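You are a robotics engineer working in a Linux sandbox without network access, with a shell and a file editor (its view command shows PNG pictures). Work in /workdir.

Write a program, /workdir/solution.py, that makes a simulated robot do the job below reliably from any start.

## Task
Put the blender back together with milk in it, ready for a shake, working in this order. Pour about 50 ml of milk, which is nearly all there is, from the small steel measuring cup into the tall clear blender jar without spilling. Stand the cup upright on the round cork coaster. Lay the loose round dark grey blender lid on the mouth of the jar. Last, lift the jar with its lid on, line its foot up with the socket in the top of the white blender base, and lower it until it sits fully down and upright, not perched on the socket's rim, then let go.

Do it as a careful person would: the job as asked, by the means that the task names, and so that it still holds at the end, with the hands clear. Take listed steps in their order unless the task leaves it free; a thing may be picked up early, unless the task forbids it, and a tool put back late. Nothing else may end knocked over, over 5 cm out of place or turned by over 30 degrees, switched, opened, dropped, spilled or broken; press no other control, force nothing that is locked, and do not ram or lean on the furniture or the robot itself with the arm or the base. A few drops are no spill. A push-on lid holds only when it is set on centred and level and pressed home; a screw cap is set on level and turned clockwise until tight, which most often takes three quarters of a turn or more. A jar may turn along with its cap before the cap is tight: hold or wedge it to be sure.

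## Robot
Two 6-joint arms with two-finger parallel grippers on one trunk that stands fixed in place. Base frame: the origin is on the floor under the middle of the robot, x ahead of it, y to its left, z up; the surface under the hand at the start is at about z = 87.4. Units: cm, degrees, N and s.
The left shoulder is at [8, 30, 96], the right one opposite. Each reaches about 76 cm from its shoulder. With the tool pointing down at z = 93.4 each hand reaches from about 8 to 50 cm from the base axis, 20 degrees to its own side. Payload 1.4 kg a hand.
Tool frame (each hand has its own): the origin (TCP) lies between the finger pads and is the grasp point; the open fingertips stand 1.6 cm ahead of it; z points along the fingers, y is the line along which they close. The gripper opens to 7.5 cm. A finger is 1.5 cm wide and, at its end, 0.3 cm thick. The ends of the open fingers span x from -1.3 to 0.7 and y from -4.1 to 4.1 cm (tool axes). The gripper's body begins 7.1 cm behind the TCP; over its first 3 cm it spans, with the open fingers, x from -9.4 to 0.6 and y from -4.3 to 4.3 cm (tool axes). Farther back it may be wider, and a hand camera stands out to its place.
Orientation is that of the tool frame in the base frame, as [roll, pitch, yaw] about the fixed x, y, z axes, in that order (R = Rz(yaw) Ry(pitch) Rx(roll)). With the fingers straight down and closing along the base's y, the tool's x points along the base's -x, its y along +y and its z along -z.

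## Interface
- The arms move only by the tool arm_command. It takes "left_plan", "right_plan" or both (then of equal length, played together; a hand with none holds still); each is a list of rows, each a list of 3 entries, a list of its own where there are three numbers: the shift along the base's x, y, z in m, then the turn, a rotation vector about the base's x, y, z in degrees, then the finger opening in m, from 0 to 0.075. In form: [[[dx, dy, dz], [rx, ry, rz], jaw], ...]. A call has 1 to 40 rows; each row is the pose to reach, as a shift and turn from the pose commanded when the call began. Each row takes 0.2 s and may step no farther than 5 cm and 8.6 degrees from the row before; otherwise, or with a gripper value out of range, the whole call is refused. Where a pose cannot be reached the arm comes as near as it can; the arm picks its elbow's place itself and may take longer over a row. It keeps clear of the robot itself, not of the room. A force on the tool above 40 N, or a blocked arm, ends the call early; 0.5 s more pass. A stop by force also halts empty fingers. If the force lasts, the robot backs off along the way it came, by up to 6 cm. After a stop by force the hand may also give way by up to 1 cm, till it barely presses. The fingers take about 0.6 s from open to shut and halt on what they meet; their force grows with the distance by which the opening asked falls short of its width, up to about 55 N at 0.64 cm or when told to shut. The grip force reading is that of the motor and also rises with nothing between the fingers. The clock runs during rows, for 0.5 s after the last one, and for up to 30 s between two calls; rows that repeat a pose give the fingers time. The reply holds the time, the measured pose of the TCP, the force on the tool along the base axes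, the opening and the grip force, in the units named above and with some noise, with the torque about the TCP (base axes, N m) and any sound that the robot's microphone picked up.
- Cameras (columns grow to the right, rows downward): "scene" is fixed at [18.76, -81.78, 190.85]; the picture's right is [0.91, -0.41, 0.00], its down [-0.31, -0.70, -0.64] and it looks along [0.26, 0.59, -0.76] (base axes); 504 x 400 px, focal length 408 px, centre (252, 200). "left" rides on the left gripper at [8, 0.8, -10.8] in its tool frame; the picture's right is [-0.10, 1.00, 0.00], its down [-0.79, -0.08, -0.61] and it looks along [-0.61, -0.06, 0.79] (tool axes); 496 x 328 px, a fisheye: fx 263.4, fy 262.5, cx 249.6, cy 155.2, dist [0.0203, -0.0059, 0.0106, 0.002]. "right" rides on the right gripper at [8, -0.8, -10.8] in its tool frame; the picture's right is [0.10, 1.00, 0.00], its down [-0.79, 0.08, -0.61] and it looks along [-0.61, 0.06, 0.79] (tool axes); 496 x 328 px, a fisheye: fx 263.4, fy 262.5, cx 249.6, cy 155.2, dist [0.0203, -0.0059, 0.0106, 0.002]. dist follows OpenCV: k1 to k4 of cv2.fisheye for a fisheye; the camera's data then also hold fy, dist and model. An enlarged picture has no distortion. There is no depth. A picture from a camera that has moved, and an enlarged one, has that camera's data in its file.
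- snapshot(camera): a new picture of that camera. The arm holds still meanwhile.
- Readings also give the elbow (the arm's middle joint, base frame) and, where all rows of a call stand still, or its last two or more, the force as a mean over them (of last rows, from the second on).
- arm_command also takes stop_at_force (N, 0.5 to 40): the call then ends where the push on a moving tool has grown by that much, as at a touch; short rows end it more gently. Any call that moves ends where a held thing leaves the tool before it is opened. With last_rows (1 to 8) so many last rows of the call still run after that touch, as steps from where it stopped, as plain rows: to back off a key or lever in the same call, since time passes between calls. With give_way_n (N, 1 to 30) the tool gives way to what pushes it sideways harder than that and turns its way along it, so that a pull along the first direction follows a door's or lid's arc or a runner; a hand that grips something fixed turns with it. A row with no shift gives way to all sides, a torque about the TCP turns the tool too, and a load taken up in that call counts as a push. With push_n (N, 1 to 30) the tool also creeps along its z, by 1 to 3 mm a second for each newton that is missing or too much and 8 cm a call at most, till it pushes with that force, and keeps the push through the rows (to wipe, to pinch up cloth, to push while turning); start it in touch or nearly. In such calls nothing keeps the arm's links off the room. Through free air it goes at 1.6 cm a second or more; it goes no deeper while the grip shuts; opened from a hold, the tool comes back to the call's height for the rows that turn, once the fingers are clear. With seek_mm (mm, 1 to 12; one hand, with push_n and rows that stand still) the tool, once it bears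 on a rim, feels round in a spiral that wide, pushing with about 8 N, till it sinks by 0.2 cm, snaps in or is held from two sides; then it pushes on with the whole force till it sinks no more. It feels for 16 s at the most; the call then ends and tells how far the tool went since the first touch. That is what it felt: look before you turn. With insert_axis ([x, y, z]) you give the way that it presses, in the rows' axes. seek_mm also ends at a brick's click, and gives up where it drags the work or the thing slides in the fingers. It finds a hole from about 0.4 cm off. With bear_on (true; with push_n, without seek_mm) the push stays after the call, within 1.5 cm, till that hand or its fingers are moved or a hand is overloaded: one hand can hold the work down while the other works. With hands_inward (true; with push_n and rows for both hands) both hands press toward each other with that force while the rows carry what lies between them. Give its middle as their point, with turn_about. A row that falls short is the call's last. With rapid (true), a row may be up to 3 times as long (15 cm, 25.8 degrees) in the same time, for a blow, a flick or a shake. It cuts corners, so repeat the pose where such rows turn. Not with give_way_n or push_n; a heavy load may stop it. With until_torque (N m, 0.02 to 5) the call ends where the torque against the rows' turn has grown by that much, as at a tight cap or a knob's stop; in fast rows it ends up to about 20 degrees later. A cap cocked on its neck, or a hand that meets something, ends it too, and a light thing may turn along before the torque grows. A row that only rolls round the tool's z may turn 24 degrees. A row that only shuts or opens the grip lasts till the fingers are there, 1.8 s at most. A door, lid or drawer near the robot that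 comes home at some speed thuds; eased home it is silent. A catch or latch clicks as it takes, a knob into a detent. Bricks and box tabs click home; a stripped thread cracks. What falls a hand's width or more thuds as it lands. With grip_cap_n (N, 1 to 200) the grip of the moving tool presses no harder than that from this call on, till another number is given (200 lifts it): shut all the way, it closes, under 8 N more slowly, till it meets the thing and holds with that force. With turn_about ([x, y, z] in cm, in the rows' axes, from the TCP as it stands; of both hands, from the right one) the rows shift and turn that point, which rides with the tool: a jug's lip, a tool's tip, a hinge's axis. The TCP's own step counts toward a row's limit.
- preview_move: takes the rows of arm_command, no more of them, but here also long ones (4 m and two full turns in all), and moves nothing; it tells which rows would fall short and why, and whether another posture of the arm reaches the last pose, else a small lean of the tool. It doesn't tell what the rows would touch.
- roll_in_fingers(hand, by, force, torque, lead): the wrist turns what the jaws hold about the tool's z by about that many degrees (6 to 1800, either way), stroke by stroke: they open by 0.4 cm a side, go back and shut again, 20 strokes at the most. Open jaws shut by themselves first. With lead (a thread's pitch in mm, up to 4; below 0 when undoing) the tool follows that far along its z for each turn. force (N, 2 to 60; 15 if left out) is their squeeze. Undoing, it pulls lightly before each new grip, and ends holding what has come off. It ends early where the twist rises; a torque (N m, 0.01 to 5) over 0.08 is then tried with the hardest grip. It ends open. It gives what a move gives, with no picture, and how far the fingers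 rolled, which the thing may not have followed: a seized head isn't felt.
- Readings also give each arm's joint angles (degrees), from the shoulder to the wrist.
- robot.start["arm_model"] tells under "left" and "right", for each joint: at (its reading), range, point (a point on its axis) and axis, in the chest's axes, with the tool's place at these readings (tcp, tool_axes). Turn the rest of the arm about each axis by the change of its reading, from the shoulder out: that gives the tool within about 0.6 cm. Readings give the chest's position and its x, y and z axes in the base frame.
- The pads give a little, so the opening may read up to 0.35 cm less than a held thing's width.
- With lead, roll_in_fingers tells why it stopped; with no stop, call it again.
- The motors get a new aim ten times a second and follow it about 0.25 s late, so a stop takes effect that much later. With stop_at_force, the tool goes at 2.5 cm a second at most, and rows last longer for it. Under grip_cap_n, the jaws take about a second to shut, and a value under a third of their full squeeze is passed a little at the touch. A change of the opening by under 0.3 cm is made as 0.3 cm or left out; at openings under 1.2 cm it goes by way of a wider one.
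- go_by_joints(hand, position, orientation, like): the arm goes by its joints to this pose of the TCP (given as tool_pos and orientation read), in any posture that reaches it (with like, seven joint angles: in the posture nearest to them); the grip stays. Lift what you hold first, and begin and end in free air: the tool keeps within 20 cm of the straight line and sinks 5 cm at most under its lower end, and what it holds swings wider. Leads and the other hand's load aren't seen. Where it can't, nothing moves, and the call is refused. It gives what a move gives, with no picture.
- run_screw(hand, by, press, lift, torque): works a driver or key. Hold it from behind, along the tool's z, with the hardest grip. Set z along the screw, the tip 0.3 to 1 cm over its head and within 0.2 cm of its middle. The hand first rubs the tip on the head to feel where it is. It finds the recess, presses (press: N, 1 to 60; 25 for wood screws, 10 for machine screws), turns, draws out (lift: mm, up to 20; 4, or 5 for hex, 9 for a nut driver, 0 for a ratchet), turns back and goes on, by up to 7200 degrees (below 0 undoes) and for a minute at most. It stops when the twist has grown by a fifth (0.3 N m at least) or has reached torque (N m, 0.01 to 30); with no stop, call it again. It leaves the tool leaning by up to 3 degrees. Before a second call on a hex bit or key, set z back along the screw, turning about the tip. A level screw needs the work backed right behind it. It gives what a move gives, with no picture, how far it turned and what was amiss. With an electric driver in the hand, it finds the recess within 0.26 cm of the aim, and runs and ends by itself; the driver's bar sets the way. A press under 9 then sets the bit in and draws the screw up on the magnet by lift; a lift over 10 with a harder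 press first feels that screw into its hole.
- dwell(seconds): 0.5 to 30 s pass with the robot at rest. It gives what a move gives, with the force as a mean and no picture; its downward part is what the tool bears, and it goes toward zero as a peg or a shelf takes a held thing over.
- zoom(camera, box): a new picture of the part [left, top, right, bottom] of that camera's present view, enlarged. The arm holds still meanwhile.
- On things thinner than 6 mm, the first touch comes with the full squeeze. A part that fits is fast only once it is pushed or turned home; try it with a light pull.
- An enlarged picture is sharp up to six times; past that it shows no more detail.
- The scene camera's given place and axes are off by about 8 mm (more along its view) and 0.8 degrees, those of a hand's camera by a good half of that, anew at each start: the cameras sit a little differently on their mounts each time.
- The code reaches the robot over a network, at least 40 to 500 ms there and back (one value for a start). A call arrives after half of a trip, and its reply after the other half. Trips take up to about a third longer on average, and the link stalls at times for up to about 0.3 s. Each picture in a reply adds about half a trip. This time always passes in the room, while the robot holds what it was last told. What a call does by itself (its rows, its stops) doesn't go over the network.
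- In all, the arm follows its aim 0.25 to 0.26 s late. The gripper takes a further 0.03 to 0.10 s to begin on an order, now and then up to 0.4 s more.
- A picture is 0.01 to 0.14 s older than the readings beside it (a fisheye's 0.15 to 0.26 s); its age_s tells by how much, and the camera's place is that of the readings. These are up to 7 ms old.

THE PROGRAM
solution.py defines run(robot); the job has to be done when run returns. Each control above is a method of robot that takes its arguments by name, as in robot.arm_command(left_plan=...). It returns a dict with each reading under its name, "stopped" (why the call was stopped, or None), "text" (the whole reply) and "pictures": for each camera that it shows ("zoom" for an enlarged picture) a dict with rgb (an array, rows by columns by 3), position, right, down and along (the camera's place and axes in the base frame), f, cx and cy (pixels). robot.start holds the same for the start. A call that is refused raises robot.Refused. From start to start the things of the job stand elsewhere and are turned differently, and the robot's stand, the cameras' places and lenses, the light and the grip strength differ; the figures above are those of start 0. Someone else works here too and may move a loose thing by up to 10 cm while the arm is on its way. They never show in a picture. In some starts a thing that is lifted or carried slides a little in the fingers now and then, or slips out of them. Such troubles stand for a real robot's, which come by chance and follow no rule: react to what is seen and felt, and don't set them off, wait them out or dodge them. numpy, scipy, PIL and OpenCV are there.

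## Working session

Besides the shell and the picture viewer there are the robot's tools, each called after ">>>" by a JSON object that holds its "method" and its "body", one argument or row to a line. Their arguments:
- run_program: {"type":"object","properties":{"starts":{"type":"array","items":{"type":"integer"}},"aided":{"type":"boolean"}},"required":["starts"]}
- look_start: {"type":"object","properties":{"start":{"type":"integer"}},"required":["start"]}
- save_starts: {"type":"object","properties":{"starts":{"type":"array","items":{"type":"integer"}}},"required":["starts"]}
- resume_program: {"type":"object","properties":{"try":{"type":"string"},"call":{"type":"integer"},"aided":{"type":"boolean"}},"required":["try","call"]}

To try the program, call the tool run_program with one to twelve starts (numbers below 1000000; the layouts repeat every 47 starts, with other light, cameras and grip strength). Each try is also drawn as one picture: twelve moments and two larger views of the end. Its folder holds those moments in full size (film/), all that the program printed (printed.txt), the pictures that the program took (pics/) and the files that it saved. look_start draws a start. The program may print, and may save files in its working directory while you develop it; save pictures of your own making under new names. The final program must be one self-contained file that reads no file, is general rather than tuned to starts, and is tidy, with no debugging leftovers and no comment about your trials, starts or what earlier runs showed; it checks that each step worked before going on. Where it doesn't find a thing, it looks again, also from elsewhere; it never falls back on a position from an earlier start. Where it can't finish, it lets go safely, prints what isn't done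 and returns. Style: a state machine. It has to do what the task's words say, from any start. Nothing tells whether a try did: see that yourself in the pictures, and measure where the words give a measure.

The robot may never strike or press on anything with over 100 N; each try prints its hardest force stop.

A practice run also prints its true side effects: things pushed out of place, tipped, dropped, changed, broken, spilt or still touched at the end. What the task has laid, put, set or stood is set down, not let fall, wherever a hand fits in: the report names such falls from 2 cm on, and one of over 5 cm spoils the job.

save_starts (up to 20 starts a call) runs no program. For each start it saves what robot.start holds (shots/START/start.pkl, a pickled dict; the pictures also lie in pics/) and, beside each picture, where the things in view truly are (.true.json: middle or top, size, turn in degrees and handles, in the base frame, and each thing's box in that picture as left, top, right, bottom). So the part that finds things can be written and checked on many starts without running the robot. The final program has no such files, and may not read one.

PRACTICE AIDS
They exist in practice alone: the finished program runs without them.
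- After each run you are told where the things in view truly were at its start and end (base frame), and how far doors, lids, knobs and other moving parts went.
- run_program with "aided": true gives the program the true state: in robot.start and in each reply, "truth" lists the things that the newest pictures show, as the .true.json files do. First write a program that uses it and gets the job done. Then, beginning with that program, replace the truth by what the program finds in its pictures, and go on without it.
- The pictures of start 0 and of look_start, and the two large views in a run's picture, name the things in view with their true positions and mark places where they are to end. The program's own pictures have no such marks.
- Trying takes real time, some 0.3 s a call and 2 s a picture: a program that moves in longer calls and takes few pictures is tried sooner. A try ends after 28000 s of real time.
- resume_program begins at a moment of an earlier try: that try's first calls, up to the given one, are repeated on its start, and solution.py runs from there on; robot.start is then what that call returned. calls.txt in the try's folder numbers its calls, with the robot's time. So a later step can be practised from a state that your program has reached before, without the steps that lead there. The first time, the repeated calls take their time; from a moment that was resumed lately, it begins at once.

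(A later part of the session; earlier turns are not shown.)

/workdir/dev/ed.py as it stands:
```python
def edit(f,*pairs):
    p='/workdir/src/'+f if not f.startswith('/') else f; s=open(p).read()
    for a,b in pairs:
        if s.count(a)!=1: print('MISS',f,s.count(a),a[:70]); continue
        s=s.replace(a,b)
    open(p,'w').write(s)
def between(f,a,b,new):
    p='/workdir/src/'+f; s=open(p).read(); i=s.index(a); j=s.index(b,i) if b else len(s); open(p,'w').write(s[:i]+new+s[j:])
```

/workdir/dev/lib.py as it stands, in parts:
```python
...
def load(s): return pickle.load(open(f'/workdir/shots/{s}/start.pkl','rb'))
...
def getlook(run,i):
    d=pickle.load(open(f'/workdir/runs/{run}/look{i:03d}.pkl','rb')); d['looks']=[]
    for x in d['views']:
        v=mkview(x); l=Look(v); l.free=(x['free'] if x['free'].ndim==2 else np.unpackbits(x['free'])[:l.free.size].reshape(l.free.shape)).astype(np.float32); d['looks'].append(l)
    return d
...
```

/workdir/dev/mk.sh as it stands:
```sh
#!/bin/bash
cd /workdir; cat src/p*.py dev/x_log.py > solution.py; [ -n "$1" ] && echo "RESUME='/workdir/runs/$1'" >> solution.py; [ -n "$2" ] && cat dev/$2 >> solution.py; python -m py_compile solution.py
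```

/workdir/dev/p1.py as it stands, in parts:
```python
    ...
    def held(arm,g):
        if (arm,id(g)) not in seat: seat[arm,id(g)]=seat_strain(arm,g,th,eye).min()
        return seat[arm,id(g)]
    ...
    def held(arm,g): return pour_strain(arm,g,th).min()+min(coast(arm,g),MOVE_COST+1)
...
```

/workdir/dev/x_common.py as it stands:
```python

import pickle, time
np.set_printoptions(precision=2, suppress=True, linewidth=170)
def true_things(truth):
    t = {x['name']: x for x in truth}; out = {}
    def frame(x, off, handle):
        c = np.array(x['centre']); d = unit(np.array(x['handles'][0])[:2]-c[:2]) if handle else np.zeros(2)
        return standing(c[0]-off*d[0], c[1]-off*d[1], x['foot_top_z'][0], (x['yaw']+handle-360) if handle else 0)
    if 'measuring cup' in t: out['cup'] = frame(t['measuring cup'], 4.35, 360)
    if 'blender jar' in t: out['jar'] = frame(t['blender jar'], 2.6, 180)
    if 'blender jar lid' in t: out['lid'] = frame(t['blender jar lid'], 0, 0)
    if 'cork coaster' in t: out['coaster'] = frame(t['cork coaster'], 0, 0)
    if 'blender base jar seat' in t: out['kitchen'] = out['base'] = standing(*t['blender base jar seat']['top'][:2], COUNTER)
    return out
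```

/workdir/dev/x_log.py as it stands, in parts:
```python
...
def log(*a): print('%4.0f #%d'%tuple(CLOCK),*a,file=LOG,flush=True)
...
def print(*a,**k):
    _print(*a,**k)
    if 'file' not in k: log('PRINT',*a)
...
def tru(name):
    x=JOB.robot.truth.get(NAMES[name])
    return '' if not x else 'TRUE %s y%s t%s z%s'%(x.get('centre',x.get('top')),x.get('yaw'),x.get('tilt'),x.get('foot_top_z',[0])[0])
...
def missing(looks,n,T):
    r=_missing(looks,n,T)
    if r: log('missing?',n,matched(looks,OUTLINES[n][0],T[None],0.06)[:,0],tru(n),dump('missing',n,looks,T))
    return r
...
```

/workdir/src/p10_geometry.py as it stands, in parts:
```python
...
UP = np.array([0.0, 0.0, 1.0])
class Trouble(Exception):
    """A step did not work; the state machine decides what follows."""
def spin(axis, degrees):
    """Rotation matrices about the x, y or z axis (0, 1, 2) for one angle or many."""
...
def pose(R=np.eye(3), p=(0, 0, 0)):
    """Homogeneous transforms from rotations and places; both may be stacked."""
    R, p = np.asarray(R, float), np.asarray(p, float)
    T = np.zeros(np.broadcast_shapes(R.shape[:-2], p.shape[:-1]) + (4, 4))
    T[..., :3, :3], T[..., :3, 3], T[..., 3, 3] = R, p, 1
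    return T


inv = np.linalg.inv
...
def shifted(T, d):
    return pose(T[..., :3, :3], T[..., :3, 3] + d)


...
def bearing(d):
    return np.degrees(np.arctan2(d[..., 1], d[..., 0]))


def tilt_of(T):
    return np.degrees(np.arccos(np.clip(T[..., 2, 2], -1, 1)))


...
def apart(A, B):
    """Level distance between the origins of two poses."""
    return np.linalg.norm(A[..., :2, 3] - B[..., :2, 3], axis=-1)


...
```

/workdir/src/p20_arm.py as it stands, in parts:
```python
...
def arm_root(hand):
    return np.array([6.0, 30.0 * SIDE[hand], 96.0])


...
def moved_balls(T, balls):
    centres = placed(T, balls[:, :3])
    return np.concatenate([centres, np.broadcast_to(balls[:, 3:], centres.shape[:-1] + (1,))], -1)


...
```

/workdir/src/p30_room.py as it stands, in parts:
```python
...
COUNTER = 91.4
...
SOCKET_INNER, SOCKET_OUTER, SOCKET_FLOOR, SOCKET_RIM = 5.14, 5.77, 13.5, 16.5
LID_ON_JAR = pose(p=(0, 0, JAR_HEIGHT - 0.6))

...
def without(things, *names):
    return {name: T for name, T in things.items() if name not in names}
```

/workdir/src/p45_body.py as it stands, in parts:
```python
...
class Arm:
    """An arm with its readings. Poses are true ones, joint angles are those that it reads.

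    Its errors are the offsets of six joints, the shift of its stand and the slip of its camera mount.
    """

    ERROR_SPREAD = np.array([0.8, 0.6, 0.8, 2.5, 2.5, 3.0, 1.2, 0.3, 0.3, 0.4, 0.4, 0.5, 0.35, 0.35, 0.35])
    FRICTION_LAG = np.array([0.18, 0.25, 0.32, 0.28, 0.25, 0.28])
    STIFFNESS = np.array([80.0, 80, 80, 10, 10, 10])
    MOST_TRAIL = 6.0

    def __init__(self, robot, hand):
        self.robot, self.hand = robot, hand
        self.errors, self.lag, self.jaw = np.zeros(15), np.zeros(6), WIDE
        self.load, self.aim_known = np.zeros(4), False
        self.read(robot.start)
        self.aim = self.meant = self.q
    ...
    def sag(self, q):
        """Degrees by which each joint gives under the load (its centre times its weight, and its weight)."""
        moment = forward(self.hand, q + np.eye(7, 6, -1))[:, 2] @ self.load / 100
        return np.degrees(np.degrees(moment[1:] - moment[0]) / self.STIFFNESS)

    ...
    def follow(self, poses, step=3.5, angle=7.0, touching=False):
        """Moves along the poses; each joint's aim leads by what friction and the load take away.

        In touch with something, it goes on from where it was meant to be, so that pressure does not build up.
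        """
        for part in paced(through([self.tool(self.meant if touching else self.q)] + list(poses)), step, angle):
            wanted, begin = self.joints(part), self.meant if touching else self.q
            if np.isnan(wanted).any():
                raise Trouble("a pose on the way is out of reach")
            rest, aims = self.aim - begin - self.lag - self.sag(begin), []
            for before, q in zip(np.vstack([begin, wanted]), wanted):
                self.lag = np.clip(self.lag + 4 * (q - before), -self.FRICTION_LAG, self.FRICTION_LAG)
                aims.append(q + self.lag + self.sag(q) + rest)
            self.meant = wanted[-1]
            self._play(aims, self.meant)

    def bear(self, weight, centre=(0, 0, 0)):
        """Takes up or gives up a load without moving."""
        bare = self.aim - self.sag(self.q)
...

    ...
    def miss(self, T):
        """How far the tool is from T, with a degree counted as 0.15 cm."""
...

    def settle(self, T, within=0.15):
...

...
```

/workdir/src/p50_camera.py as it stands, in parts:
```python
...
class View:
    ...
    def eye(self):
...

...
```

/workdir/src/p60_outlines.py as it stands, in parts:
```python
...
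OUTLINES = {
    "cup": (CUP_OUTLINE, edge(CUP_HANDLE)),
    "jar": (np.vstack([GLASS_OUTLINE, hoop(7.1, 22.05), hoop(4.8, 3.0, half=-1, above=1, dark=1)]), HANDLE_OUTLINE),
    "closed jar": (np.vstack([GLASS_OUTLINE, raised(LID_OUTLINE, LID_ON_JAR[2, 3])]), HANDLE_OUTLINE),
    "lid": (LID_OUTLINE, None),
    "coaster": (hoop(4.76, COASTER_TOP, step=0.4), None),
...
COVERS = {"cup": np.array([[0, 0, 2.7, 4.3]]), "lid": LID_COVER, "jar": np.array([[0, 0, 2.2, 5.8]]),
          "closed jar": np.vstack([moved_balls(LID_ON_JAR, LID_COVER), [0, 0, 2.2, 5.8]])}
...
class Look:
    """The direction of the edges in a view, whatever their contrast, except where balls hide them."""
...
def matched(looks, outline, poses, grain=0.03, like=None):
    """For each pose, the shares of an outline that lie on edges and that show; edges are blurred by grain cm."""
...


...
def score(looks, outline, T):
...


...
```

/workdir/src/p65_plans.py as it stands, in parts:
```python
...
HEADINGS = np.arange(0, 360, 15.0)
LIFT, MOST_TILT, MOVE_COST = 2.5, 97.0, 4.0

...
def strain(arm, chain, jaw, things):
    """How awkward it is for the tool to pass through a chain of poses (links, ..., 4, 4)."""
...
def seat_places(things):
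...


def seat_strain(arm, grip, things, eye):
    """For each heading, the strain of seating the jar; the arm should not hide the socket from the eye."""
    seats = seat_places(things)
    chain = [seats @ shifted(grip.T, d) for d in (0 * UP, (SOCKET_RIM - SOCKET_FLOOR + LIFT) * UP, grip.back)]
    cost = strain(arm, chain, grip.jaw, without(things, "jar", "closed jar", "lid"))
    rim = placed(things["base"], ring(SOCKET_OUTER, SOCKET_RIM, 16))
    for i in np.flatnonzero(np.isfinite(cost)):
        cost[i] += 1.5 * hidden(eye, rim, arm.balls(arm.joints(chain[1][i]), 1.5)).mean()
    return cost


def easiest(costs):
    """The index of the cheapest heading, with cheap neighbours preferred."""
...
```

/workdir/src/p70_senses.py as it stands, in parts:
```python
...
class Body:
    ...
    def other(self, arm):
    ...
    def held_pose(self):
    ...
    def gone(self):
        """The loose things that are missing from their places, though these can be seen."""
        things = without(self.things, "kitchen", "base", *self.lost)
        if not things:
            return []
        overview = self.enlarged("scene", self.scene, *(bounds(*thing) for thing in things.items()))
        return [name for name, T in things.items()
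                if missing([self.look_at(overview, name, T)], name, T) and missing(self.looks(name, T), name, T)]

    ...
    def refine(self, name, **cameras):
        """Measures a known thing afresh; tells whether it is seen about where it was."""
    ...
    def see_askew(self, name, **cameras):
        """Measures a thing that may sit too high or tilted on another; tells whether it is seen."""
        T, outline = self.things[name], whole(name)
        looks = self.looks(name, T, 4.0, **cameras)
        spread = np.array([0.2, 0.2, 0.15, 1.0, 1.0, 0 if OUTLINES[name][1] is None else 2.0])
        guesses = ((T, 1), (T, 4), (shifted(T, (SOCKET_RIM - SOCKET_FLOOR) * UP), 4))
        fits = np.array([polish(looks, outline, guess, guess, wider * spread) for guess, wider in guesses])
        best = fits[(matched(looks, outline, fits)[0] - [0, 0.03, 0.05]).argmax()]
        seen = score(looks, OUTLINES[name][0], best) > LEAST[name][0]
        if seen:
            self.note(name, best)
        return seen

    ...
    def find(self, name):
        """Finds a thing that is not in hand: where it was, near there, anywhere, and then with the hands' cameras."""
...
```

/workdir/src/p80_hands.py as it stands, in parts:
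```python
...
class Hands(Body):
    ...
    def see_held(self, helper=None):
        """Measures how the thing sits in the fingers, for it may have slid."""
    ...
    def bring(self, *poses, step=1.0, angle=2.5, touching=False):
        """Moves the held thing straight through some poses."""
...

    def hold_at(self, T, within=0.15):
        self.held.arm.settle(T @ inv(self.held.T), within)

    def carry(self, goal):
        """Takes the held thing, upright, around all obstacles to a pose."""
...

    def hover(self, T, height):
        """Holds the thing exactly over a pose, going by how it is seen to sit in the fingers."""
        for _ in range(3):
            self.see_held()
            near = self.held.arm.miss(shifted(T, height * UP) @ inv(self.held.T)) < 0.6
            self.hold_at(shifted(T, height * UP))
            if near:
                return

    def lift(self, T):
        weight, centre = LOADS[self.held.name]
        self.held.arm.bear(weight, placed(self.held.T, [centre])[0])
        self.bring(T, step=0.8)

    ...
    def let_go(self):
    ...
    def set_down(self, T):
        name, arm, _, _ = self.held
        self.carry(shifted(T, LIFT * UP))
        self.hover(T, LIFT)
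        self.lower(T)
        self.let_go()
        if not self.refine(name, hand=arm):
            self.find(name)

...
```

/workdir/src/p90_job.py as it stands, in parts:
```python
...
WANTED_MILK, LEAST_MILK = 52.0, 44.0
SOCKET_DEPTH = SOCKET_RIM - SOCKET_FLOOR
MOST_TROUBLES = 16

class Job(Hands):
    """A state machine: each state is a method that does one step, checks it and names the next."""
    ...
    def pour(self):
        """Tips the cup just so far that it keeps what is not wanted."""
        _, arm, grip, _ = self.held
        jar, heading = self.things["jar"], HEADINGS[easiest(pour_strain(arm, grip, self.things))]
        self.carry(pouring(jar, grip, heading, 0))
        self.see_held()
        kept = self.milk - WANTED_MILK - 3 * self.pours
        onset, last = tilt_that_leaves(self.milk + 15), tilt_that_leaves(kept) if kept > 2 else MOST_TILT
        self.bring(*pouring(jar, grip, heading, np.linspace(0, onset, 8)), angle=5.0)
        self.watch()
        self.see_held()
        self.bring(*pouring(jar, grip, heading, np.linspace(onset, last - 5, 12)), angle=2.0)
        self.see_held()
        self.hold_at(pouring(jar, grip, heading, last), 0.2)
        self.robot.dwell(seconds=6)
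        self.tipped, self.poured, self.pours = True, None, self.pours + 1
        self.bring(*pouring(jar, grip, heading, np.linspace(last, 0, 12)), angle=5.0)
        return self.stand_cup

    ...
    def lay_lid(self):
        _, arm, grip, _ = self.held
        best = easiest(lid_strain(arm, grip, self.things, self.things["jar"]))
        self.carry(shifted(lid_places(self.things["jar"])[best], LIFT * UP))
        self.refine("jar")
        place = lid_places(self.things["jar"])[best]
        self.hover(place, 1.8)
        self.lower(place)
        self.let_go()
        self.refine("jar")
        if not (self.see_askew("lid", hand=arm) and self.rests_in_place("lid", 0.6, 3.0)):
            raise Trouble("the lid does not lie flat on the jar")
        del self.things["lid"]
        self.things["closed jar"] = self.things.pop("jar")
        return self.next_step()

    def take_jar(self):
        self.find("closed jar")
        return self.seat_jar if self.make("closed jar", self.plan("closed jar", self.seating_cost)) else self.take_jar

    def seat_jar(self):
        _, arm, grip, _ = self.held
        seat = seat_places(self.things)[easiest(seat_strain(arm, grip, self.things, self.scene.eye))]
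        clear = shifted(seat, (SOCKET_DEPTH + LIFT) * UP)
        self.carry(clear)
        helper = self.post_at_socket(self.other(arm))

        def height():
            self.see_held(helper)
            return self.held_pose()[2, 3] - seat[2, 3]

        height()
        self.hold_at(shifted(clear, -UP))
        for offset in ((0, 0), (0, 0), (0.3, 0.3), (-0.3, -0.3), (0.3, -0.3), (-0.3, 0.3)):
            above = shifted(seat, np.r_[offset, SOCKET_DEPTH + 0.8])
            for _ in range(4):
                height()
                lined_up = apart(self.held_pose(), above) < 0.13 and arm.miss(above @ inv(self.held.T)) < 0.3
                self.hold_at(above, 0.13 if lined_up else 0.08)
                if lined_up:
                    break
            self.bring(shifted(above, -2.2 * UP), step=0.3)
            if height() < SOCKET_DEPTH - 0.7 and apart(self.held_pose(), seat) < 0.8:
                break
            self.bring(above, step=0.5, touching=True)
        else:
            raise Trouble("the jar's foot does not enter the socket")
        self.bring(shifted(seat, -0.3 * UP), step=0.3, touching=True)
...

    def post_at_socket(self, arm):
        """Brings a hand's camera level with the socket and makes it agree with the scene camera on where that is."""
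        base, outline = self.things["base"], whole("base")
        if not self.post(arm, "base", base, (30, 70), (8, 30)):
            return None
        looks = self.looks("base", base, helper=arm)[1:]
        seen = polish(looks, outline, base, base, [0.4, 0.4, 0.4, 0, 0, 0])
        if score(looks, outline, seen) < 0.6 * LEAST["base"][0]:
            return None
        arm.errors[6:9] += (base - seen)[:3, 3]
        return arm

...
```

```bash
cd /workdir/dev && cat > e.py <<'EOF'
from ed import *
edit('p45_body.py',("    FRICTION_LAG = np.array([0.18, 0.25, 0.32, 0.28, 0.25, 0.28])\n","    FRICTION_LAG = np.array([0.14, 0.25, 0.32, 0.28, 0.23, 0.28])\n    LAG_PER_SAG = np.array([0, 0.17, 0.11, 0.04, 0.04, 0.04])\n"),
('''                self.lag = np.clip(self.lag + 4 * (q - before), -self.FRICTION_LAG, self.FRICTION_LAG)
                aims.append(q + self.lag + self.sag(q) + rest)
''','''                sag = self.sag(q)
                most = self.FRICTION_LAG + self.LAG_PER_SAG * np.abs(sag)
                self.lag = np.clip(self.lag + 4 * (q - before), -most, most)
                aims.append(q + self.lag + sag + rest)
'''))
between('p65_plans.py','def seat_strain','    cost = strain(arm, chain, grip.jaw, without(things, "jar", "closed jar"','''def dipping(arm, seats, ahead, aside, height):
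    """The jar's pose with the edge of its foot dipped on the side of the arm, shifted from a seat."""
    away = spin(2, bearing(seats[..., :3, 3] - arm_root(arm.hand)))
    return pose(away @ spin(1, -DIP) @ inv(away) @ seats[..., :3, :3], seats[..., :3, 3] + away @ [ahead, aside, height])


def seat_strain(arm, grip, things, eye):
    """For each heading, the strain of seating the jar; the arm should not hide the socket from the eye."""
    seats = seat_places(things)
    chain = [seats @ shifted(grip.T, d) for d in (0 * UP, (SOCKET_DEPTH + LIFT) * UP, grip.back)]
    chain.append(dipping(arm, seats, 0, 0, SOCKET_DEPTH / 2) @ grip.T)
''')
edit('p65_plans.py',("LIFT, MOST_TILT, MOVE_COST = 2.5, 97.0, 4.0","LIFT, MOST_TILT, DIP, MOVE_COST = 2.5, 97.0, 7.0, 4.0"))
edit('p30_room.py',("LID_ON_JAR = pose","SOCKET_DEPTH = SOCKET_RIM - SOCKET_FLOOR\nLID_ON_JAR = pose"))
edit('p70_senses.py',("(SOCKET_RIM - SOCKET_FLOOR) * UP","SOCKET_DEPTH * UP"))
edit('p90_job.py',("SOCKET_DEPTH = SOCKET_RIM - SOCKET_FLOOR\n",""))
between('p90_job.py','    def seat_jar','    def post_at_socket','''    def seat_jar(self):
        """Dips the near edge of the foot into the socket and draws it against the wall, which centres it."""
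        _, arm, grip, _ = self.held
        seat = seat_places(self.things)[easiest(seat_strain(arm, grip, self.things, self.scene.eye))]
        clear = shifted(seat, (SOCKET_DEPTH + LIFT) * UP)
        self.carry(clear)
        helper = self.post_at_socket(self.other(arm))
        for ahead, aside in ((0.4, 0), (0.8, 0), (0.6, 0.5), (0.6, -0.5)):
            self.hover(dipping(arm, seat, ahead, aside, SOCKET_DEPTH + 1.7), helper)
            self.bring(dipping(arm, seat, ahead, aside, 2.0), dipping(arm, seat, -1.0, aside / 2, 1.2), step=0.3)
            self.bring(shifted(seat, -0.5 * UP), step=0.4, angle=1.0, touching=True)
            self.see_held(helper)
            if self.held_pose()[2, 3] < seat[2, 3] + 1.5 and apart(self.held_pose(), seat) < 1.2:
                arm.bear(0)
                self.let_go()
                return self.inspect
            self.bring(clear, step=0.5, touching=True)
        raise Trouble("the jar's foot does not enter the socket")

''')
between('p80_hands.py','    def hover','    def lift','''    def hover(self, T, helper=None):
        """Holds the thing exactly at a pose, going by how it is seen to sit in the fingers."""
        for _ in range(3):
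            self.see_held(helper)
            near = self.held.arm.miss(T @ inv(self.held.T)) < 0.6
            self.hold_at(T)
            if near:
                return

''')
edit('p80_hands.py',("self.hover(T, LIFT)","self.hover(shifted(T, LIFT * UP))"),
("    def hold_at(self, T, within=0.15):\n        self.held.arm.settle(T @ inv(self.held.T), within)","    def hold_at(self, T):\n        self.held.arm.settle(T @ inv(self.held.T), 0.15 + 0.015 * self.held.arm.load[3])"))
edit('p90_job.py',("self.hover(place, 1.8)","self.hover(shifted(place, 1.8 * UP))"),("heading, last), 0.2)","heading, last))"))
EOF
python e.py; cat > x_e1.py <<'EOF'

_seat=Job.seat_jar
def seat_jar(self):
    _, arm, grip, _ = self.held
    seat = seat_places(self.things)[easiest(seat_strain(arm, grip, self.things, self.scene.eye))]
    clear = shifted(seat, (SOCKET_DEPTH + LIFT) * UP)
    self.carry(clear)
    helper = self.post_at_socket(self.other(arm))
    for ex,ey in ((0,0),(0,0.5),(0,-0.5),(0.6,0),(-0.6,0),(0,0.9),(0,-0.9),(-0.5,0.5)):
        s=shifted(seat,[ex,ey,0]); ahead,aside=0.4,0
        self.hover(dipping(arm, s, ahead, aside, SOCKET_DEPTH + 1.7), helper)
        self.bring(dipping(arm, s, ahead, aside, 2.0), dipping(arm, s, -1.0, aside / 2, 1.2), step=0.3)
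        self.bring(shifted(s, -0.5 * UP), step=0.4, angle=1.0, touching=True)
        self.see_held(helper)
        log('RESULT',ex,ey,(self.held_pose()-seat)[:3,3],tru('jar'),tru('base'))
        self.bring(clear, step=0.5, touching=True)
    return _seat(self)
Job.seat_jar=seat_jar
EOF
cd ..; ls runs/035_start8/state*; dev/mk.sh 035_start8/state403.pkl x_e1.py
```

```text
runs/035_start8/state386.pkl
runs/035_start8/state403.pkl
runs/035_start8/state686.pkl
runs/035_start8/state687.pkl
runs/035_start8/state781.pkl
```

>>> {"method": "resume_program", "body": {
  "try": "035_start8",
  "call": 403,
  "aided": true
}}

```text
start 8: the program ran to its end; ended at 788 s after 215 calls; force stops 0; side effects: none; picture: runs/036_start8/film.png
truly, at the start (base frame, cm): measuring cup middle [48.3, -18.3, 94.0], turned 7.0 degrees; blender jar middle [54.6, 0.0, 102.4], turned 180.0 degrees; cork coaster middle [49.2, 25.1, 91.6], turned -172.0 degrees; blender jar lid middle [50.0, -40.0, 93.5], turned -180.0 degrees; blender base jar seat top [76.5, -16.5, 104.9], turned -80.0 degrees; knotted salt sachet middle [47.5, 48.5, 95.5], turned 180.0 degrees; blender base dial middle [66.7, -18.2, 98.4], turned to 0.0 degrees (shut 0.0, open 140.0); kettle switch middle [69.4, -31.0, 95.2], turned to 0.0 degrees (shut 0.0, open 14.0); pot cupboard right door middle [39.9, 37.1, 48.7], turned to 0.0 degrees (shut 0.0, open 100.0); broccoli floret middle [68.2, 18.7, 105.2], turned -104.0 degrees; broccoli floret middle [68.3, 15.1, 101.3], turned -31.0 degrees; crumpled freezer bag middle [57.0, 64.0, 93.1], turned 180.0 degrees; breakfast top drawer middle [57.8, -1.7, 70.4], slid to 0.0 (shut 0.0, open 40.0)
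truly, at the end (base frame, cm): measuring cup middle [46.9, 22.7, 94.5], turned -130.0 degrees; blender jar middle [74.6, -18.5, 115.9], turned 44.0 degrees; cork coaster middle [49.8, 25.7, 91.6], turned -172.0 degrees; blender jar lid middle [76.4, -16.7, 128.4], turned 164.0 degrees; aluminium dutch pot lid middle [-7.3, -66.5, 104.8], turned -155.0 degrees; aluminium dutch pot middle [-7.3, -66.5, 97.7], turned -155.0 degrees; knotted salt sachet middle [47.5, 48.5, 95.5], turned 180.0 degrees
truly, parts that move: blender base dial turns from 0 (shut) to 140 (open) degrees: 0 at the start, 0 to 0 on the way, 0 at the end; kettle switch turns from 0 (shut) to 14 (open) degrees: 0 at the start, 0 to 0 on the way, 0 at the end; pot cupboard right door turns from 0 (shut) to 100 (open) degrees: 0 at the start, 0 to 0 on the way, 0 at the end; breakfast top drawer slides from 0 (shut) to 400 (open) mm: 0 at the start, 0 to 0 on the way, 0 at the end; kettle lid turns from 0 (shut) to 82 (open) degrees: -0 at the start, -0 to -0 on the way, -0 at the end
The blender is ready.
```

```bash
cd /workdir && grep -B2 -E "RESULT|PRINT|STOP|SOUND" runs/036_start8/log.txt | cut -c1-180 | sed 's/  */ /g' | grep -v '^--' | head -40
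```

```text
 566 #429 held closed jar (77.04,-15.84,109.55 h-135.2 t7.0) d [-0.01 0.01 -0.11] [-0.1 0. -0.2] [0.63 0.34] w 1.58 TRUE [73.5, -18.9, 120.7] y44.0 t8 z108.1 L2
 574 #435 held closed jar (76.91,-15.57,105.04 h-135.2 t1.3) d [ 0.11 -0.1 -0.15] [ 0.1 -0. -0.6] [0.59 0.27] w 1.58 TRUE [74.4, -18.5, 116.5] y45.0 t2 z105.1 L3
 574 #435 RESULT 0 0 [0.22 0.2 0.14] TRUE [74.4, -18.5, 116.5] y45.0 t2 z105.1 TRUE [76.5, -16.5, 104.9] y-80.0 tNone z0
 588 #448 held closed jar (76.76,-15.44,108.70 h-134.5 t5.1) d [-0.24 -0.33 -0.19] [-0.5 0.9 0.2] [0.63 0.3 ] w 1.58 TRUE [73.5, -18.4, 120.0] y45.0 t6 z107.8 L5
 596 #455 held closed jar (77.00,-15.29,107.09 h-135.8 t3.6) d [ 0.11 -0.15 0.24] [ 0.4 -0.4 -0.8] [0.63 0.31] w 1.58 TRUE [74.1, -18.4, 118.4] y44.0 t4 z106.6 L6
 596 #455 RESULT 0 0.5 [0.32 0.48 2.19] TRUE [74.1, -18.4, 118.4] y44.0 t4 z106.6 TRUE [76.5, -16.5, 104.9] y-80.0 tNone z0
 612 #468 held closed jar (76.78,-16.29,109.58 h-135.2 t6.2) d [-0.32 -0.17 -0.08] [ 0.1 0.9 -0.2] [0.63 0.32] w 1.58 TRUE [73.4, -19.4, 120.7] y45.0 t7 z108.4 L8
 618 #474 held closed jar (76.90,-16.05,107.80 h-134.8 t4.0) d [-0.18 0.07 0.13] [0.6 0.2 0. ] [0.65 0.32] w 1.58 TRUE [74.0, -19.2, 119.0] y45.0 t4 z107.1 L9
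 618 #474 RESULT 0 -0.5 [ 0.21 -0.29 2.9 ] TRUE [74.0, -19.2, 119.0] y45.0 t4 z107.1 TRUE [76.5, -16.5, 104.9] y-80.0 tNone z0
 631 #486 held closed jar (77.61,-15.46,109.04 h-133.8 t6.7) d [-0.05 0.4 -0.53] [-0.1 0.3 1.1] [0.63 0.27] w 1.58 TRUE [74.1, -18.7, 119.9] y45.0 t6 z107.6 L11
 640 #494 held closed jar (77.03,-15.95,107.68 h-135.8 t3.0) d [-0.37 -0.42 0.56] [ 0.3 0.4 -0.8] [0.67 0.26] w 1.58 TRUE [74.4, -18.9, 118.9] y44.0 t4 z107.2 L12
 640 #494 RESULT 0.6 0 [ 0.35 -0.18 2.78] TRUE [74.4, -18.9, 118.9] y44.0 t4 z107.2 TRUE [76.5, -16.5, 104.9] y-80.0 tNone z0
 653 #506 held closed jar (76.21,-15.54,109.79 h-134.7 t6.9) d [-0.28 0.18 -0.04] [0. 0.4 0.2] [0.64 0.24] w 1.58 TRUE [72.7, -18.6, 120.9] y45.0 t7 z108.5 L14
 660 #513 held closed jar (77.04,-15.68,107.36 h-136.1 t4.7) d [ 0.52 -0.23 0.3 ] [-0. -1.1 -1.8] [0.64 0.27] w 1.58 TRUE [73.9, -18.6, 118.6] y43.0 t5 z106.5 L15
 660 #513 RESULT -0.6 0 [0.36 0.09 2.46] TRUE [73.9, -18.6, 118.6] y43.0 t5 z106.5 TRUE [76.5, -16.5, 104.9] y-80.0 tNone z0
 674 #526 held closed jar (76.70,-14.98,108.75 h-135.0 t5.2) d [-0.44 -0.12 -0.27] [-0.3 1.3 0. ] [0.63 0.24] w 1.56 TRUE [73.6, -18.0, 119.9] y45.0 t6 z107.7 L17
 683 #535 held closed jar (77.42,-15.41,105.29 h-136.4 t2.2) d [ 0.63 -0.19 -0.18] [-0.3 -1.1 -0.6] [0.58 0.17] w 1.58 TRUE [74.5, -18.3, 116.7] y44.0 t1 z105.4 L18
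 683 #535 RESULT 0 0.9 [0.73 0.35 0.39] TRUE [74.5, -18.3, 116.7] y44.0 t1 z105.4 TRUE [76.5, -16.5, 104.9] y-80.0 tNone z0
 697 #548 held closed jar (76.75,-16.72,109.32 h-134.7 t6.1) d [-0.43 0.03 -0.07] [0.4 1. 0.2] [0.66 0.28] w 1.56 TRUE [73.5, -19.8, 120.4] y45.0 t6 z108.1 L20
 704 #555 held closed jar (77.29,-16.58,107.87 h-134.6 t4.6) d [ 0.09 -0.24 0.17] [ 0.1 -0.3 0. ] [0.67 0.27] w 1.56 TRUE [74.2, -19.6, 119.1] y45.0 t5 z107.1 L21
 704 #555 RESULT 0 -0.9 [ 0.61 -0.81 2.97] TRUE [74.2, -19.6, 119.1] y45.0 t5 z107.1 TRUE [76.5, -16.5, 104.9] y-80.0 tNone z0
 716 #566 held closed jar (76.25,-15.22,109.47 h-134.7 t6.1) d [-0.25 0. -0.19] [-0.4 0.8 0.2] [0.63 0.23] w 1.56 TRUE [72.9, -18.2, 120.6] y45.0 t7 z108.2 L23
 723 #572 held closed jar (76.68,-14.92,107.69 h-135.9 t4.8) d [0.16 0.05 0.27] [ 0.7 -0.5 -0.9] [0.56 0.25] w 1.56 TRUE [73.8, -18.1, 118.8] y44.0 t5 z106.8 L24
 723 #572 RESULT -0.5 0.5 [0. 0.85 2.79] TRUE [73.8, -18.1, 118.8] y44.0 t5 z106.8 TRUE [76.4, -16.5, 104.9] y-80.0 tNone z0
 787 #617 refine coaster True (49.50,25.80,91.40 h0.0 t0.0) d [0.05 0.07 0. ] [0.82] TRUE [49.8, 25.7, 91.6] y-172.0 t0 z91.4 L31
 787 #618 see_askew closed jar True (76.72,-15.90,104.72 h-135.6 t0.4) d [-0.2 0.05 -0.18] [0.63] TRUE [74.6, -18.5, 115.9] y44.0 t0 z104.9 L32
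 787 #618 PRINT The blender is ready.
```

```bash
cd /workdir/dev && cat > x_e1.py <<'EOF'

def dipping(arm, seats, ahead, aside, height, dip=DIP):
    away = spin(2, bearing(seats[..., :3, 3] - arm_root(arm.hand)))
    return pose(away @ spin(1, -dip) @ inv(away) @ seats[..., :3, :3], seats[..., :3, 3] + away @ [ahead, aside, height])
_seat=Job.seat_jar
def seat_jar(self):
    _, arm, grip, _ = self.held
    seat = seat_places(self.things)[easiest(seat_strain(arm, grip, self.things, self.scene.eye))]
    clear = shifted(seat, (SOCKET_DEPTH + LIFT) * UP)
    self.carry(clear)
    helper = self.post_at_socket(self.other(arm))
    away=spin(2, bearing(seat[:3, 3] - arm_root(arm.hand)))
    def at(): T=self.held_pose(); return '%.1f,%.1f,%.1f/%.0f'%(*((T-seat)[:3,3]@away),tilt_of(T))
    for ex,ey in ((0,0),(0,0.5),(0,-0.5),(0.5,0),(-0.5,0),(0,0.9),(0,-0.9),(-0.5,0.5)):
        s=shifted(seat,away@[ex,ey,0]); out=[]
        self.hover(dipping(arm, s, 0.5, 0, SOCKET_DEPTH + 1.8, 8), helper); out.append(at())
        self.bring(dipping(arm, s, 0.5, 0, 2.5, 8),dipping(arm, s, 0.0, 0, -1.0, 6), step=0.4); out.append(at())
        for k in range(1,9):
            if self.held_pose()[2,3]<seat[2,3]+1.9: break
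            self.bring(dipping(arm, s, -0.3*k, 0.7*(-1)**k, -1.0, 6), step=0.5, touching=True); out.append(at())
        out.append('|')
        for a in (0,0.4,-0.4,0):
            self.bring(dipping(arm,s,a,0,-1.0,0), step=0.4, angle=1.0, touching=True); out.append(at())
            if self.held_pose()[2,3]<seat[2,3]+0.5: break
        self.see_held(helper)
        log('RESULT',ex,ey,*out,'seen',at(),tru('jar'),tru('base')[:25])
        self.bring(clear, step=0.5, touching=True)
Job.seat_jar=seat_jar
EOF
cd ..; dev/mk.sh 035_start8/state403.pkl x_e1.py
```

```text
(no output)
```

>>> {"method": "resume_program", "body": {
  "try": "035_start8",
  "call": 403,
  "aided": true
}}

```text
start 8: the program ran to its end; ended at 755 s after 204 calls; force stops 0; side effects: blender jar is still touched; picture: runs/037_start8/film.png
truly, at the start (base frame, cm): measuring cup middle [48.3, -18.3, 94.0], turned 7.0 degrees; blender jar middle [54.6, 0.0, 102.4], turned 180.0 degrees; cork coaster middle [49.2, 25.1, 91.6], turned -172.0 degrees; blender jar lid middle [50.0, -40.0, 93.5], turned -180.0 degrees; blender base jar seat top [76.5, -16.5, 104.9], turned -80.0 degrees; knotted salt sachet middle [47.5, 48.5, 95.5], turned 180.0 degrees; blender base dial middle [66.7, -18.2, 98.4], turned to 0.0 degrees (shut 0.0, open 140.0); kettle switch middle [69.4, -31.0, 95.2], turned to 0.0 degrees (shut 0.0, open 14.0); pot cupboard right door middle [39.9, 37.1, 48.7], turned to 0.0 degrees (shut 0.0, open 100.0); broccoli floret middle [68.2, 18.7, 105.2], turned -104.0 degrees; broccoli floret middle [68.3, 15.1, 101.3], turned -31.0 degrees; crumpled freezer bag middle [57.0, 64.0, 93.1], turned 180.0 degrees; breakfast top drawer middle [57.8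, -1.7, 70.4], slid to 0.0 (shut 0.0, open 40.0)
truly, at the end (base frame, cm): measuring cup middle [46.9, 22.7, 94.5], turned -130.0 degrees; blender jar middle [74.5, -19.0, 122.1], turned 44.0 degrees; cork coaster middle [49.8, 25.7, 91.6], turned -172.0 degrees; blender jar lid middle [76.2, -17.0, 134.6], turned 165.0 degrees; blender base jar seat top [76.3, -16.7, 104.9], turned -81.0 degrees; kettle lid middle [78.8, -36.8, 112.9], turned to -0.0 degrees (shut 0.0, open 82.0); broccoli floret middle [71.1, 7.1, 102.2], turned 12.0 degrees; broccoli floret middle [71.2, 11.6, 103.2], turned -129.0 degrees; broccoli floret middle [68.2, 18.7, 105.2], turned -104.0 degrees; broccoli floret middle [68.3, 15.1, 101.3], turned -31.0 degrees; broccoli floret middle [74.1, 4.4, 103.7], turned 105.0 degrees; broccoli floret middle [72.5, 16.4, 103.8], turned 90.0 degrees; broccoli floret middle [73.0, 7.2, 98.1], turned -123.0 degrees; broccoli floret middle [75.2, 11.5, 103.5], turned -165.0 degrees; broccoli floret middle [71.4, 13.5, 96.0], turned -87.0 degrees; broccoli floret middle [70.2, 20.8, 100.8], turned -107.0 degrees
truly, parts that move: blender base dial turns from 0 (shut) to 140 (open) degrees: 0 at the start, 0 to 0 on the way, 0 at the end; kettle switch turns from 0 (shut) to 14 (open) degrees: 0 at the start, 0 to 0 on the way, 0 at the end; pot cupboard right door turns from 0 (shut) to 100 (open) degrees: 0 at the start, 0 to 0 on the way, 0 at the end; breakfast top drawer slides from 0 (shut) to 400 (open) mm: 0 at the start, 0 to 0 on the way, 0 at the end; kettle lid turns from 0 (shut) to 82 (open) degrees: -0 at the start, -0 to -0 on the way, -0 at the end
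Not done: seat the jar in the base
```

```bash
cd /workdir && grep -E "RESULT|PRINT|STOP|SOUND" runs/037_start8/log.txt | sed 's/  */ /g' | head -40
```

```text
 576 #440 RESULT 0 0 0.5,-0.0,4.5/8 0.7,0.1,2.1/10 0.4,-0.1,1.6/10 | 0.1,0.1,-0.2/1 seen 0.0,0.1,-0.4/1 TRUE [74.4, -18.4, 116.0] y45.0 t1 z104.8 TRUE [76.5, -16.5, 104.9]
 594 #457 RESULT 0 0.5 0.6,0.5,4.9/9 0.5,0.4,1.4/9 | 0.3,0.4,0.0/2 seen 0.2,0.2,0.1/1 TRUE [74.3, -18.4, 116.3] y44.0 t1 z105.0 TRUE [76.5, -16.5, 104.9]
 617 #478 RESULT 0 -0.5 0.4,-0.4,4.7/8 0.7,0.0,1.9/10 | 0.7,0.1,2.2/5 0.9,-0.1,2.3/4 0.4,-0.1,1.5/4 0.4,-0.1,0.7/3 seen 0.3,0.2,0.5/2 TRUE [74.3, -18.6, 116.7] y45.0 t2 z105.4 TRUE [76.5, -16.5, 104.9]
 640 #499 RESULT 0.5 0 1.1,-0.1,4.7/8 1.3,0.3,2.4/11 0.9,-0.0,2.1/11 0.5,0.3,1.6/10 | 0.6,0.3,-0.4/1 seen 0.2,0.6,-0.5/1 TRUE [74.7, -18.3, 115.9] y45.0 t0 z104.8 TRUE [76.5, -16.5, 104.9]
 669 #527 RESULT -0.5 0 0.0,0.0,4.9/8 0.3,0.2,2.5/11 0.3,-0.0,2.6/12 -0.0,0.6,2.4/12 -0.3,0.4,2.3/12 -0.6,1.0,2.2/12 -0.8,0.8,2.2/12 -1.1,1.4,2.0/12 -1.3,1.2,1.9/12 -1.7,1.7,1.8/11 | -0.3,0.5,-0.5/1 seen 0.2,0.2,-0.4/1 TRUE [74.3, -18.4, 116.0] y42.0 t2 z104.5 TRUE [76.4, -16.6, 104.9]
 689 #545 RESULT 0 0.9 0.3,1.0,4.9/8 0.4,0.5,1.2/9 | 0.2,0.6,-0.6/1 seen 0.1,0.7,-0.4/1 TRUE [74.3, -18.3, 116.0] y44.0 t1 z104.7 TRUE [76.4, -16.6, 104.9]
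 718 #573 RESULT 0 -0.9 0.4,-1.0,4.9/8 1.0,-0.6,3.1/12 0.6,-0.6,3.2/12 0.2,0.2,2.5/12 0.2,-0.0,2.5/12 -0.0,0.4,2.4/12 -0.2,0.3,2.3/12 -0.6,0.8,2.3/12 -0.8,0.6,2.2/12 -1.1,0.9,2.1/12 | 0.3,-0.2,-0.3/2 seen 0.2,0.0,-0.5/1 TRUE [74.5, -18.8, 116.0] y45.0 t1 z104.7 TRUE [76.3, -16.7, 104.9]
 750 #605 RESULT -0.5 0.5 -0.1,0.8,4.8/8 0.4,0.1,3.6/12 0.1,0.1,3.8/13 -0.2,0.6,3.7/13 -0.5,0.2,3.6/13 -0.9,0.6,3.6/12 -1.1,0.3,3.6/13 -1.5,0.7,3.5/12 -1.7,0.3,3.5/12 -2.1,0.7,3.3/12 | 0.3,0.5,3.0/6 0.7,0.4,3.1/6 0.3,0.5,3.3/7 0.4,0.5,3.2/6 seen -0.7,1.4,2.8/3 TRUE [73.1, -18.0, 119.0] y47.0 t3 z107.4 TRUE [76.3, -16.7, 104.9]
 755 #607 PRINT Not done: seat the jar in the base
```

```bash
cd /workdir/dev && cat > e.py <<'EOF'
from ed import *
between('p90_job.py','    def seat_jar','    def post_at_socket','''    def seat_jar(self):
        _, arm, grip, _ = self.held
        seat = seat_places(self.things)[easiest(seat_strain(arm, grip, self.things, self.scene.eye))]
        clear = shifted(seat, (SOCKET_DEPTH + LIFT) * UP)
        self.carry(clear)
        helper = self.post_at_socket(self.other(arm))
        for ahead, aside in ((0.9, 0), (1.3, 0), (1.1, 0.6), (1.1, -0.6)):
            self.hover(dipping(arm, seat, ahead, aside, SOCKET_DEPTH + 1.8), helper)
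            self.ease_in(seat, ahead, aside)
            self.see_held(helper)
            if self.held_pose()[2, 3] < seat[2, 3] + 1.2 and apart(self.held_pose(), seat) < 1.5:
                arm.bear(0)
                self.let_go()
                return self.inspect
            self.bring(clear, step=0.5, touching=True)
        raise Trouble("the jar's foot does not enter the socket")

    def ease_in(self, seat, ahead, aside):
        """Dips the near edge of the foot into the socket, draws it back till it drops, and rights the jar."""
        arm = self.held.arm

        def feel_down(poses, height):
            for T in poses:
                if self.held_pose()[2, 3] > seat[2, 3] + height:
                    self.bring(T, step=0.4, angle=1.0, touching=True)

        self.bring(dipping(arm, seat, ahead, aside, SOCKET_DEPTH - 0.5), dipping(arm, seat, ahead - 0.5, aside, -1.0),
                   step=0.4)
        feel_down([dipping(arm, seat, back, 0.7 * (-1) ** i, -1.0)
                   for i, back in enumerate(np.arange(ahead - 0.8, -1.2, -0.3))], 1.7)
        feel_down([dipping(arm, seat, back, 0, -1.0, 0) for back in (0, -0.4, 0.4, 0)], 0.4)

''')
between('p65_plans.py','def dipping','def seat_strain','''def dipping(arm, seats, ahead, aside, height, dip=DIP):
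    """The jar's pose with the edge of its foot dipped on the side of the arm, shifted from a seat."""
    away = spin(2, bearing(seats[..., :3, 3] - arm_root(arm.hand)))
    R = away @ spin(1, -dip) @ inv(away) @ seats[..., :3, :3]
    return pose(R, seats[..., :3, 3] + away @ [ahead, aside, height])


''')
edit('p90_job.py',('''        self.find("closed jar")
        return''','''        self.find("closed jar")
        if self.held or not self.things["closed jar"][2, 3] > COUNTER + 1:
            self.find("base")
        return'''))
EOF
python e.py; export OMP_NUM_THREADS=1; cat > t5.py <<'EOF'
from lib import *
for run,ii in (('037_start8',range(0,26,2)),('036_start8',(32,)),('031_start8',(104,))):
  for i in ii:
    d=getlook(run,i); B=d['things']['base']; v=d['looks'][0].view
    l=Look(v,moved_balls(d['T'],COVERS['closed jar']) if d['name']!='base' else ()); l.free*=d['looks'][0].free
    print(run,i,d['kind'],'%.1f'%d['T'][2,3],matched([l],OUTLINES['base'][0],B[None],0.06)[:,0],missing([l],'base',B),'%.2f'%score([l],OUTLINES['base'][0],B))
EOF
python t5.py
```

```text
037_start8 0 base 91.4 [0.21 0.35] False 0.55
037_start8 2 held 109.4 [0.17 0.31] False 0.43
037_start8 4 held 110.6 [0.23 0.37] False 0.59
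037_start8 6 held 105.0 [0.04 0.07] False 0.10
037_start8 8 held 109.9 [0.15 0.3 ] False 0.37
037_start8 10 held 110.7 [0.22 0.37] False 0.55
037_start8 12 held 104.4 [0.04 0.09] False 0.09
037_start8 14 held 109.6 [0.13 0.31] False 0.33
037_start8 16 held 110.8 [0.2  0.37] False 0.51
037_start8 18 held 104.5 [0.05 0.1 ] False 0.11
037_start8 20 held 109.8 [0.12 0.24] False 0.29
037_start8 22 held 110.9 [0.14 0.35] False 0.35
037_start8 24 held 107.7 [0.16 0.29] False 0.41
036_start8 32 see_askew 104.7 [0.05 0.11] False 0.12
031_start8 104 see_askew 104.7 [0.04 0.1 ] False 0.10
```

```bash
cd /workdir/dev && cat > e.py <<'EOF'
from ed import *
edit('p90_job.py',('''        if self.held or not self.things["closed jar"][2, 3] > COUNTER + 1:
            self.find("base")
''','''        self.refine("base")
'''))
edit('p70_senses.py',('''things = without(self.things, "kitchen", "base", *self.lost)''','''things = without(self.things, "kitchen", *self.lost)'''),
('"""The loose things that are missing','"""The things that are missing'))
EOF
python e.py; cd ..; dev/mk.sh
```

```text
(no output)
```

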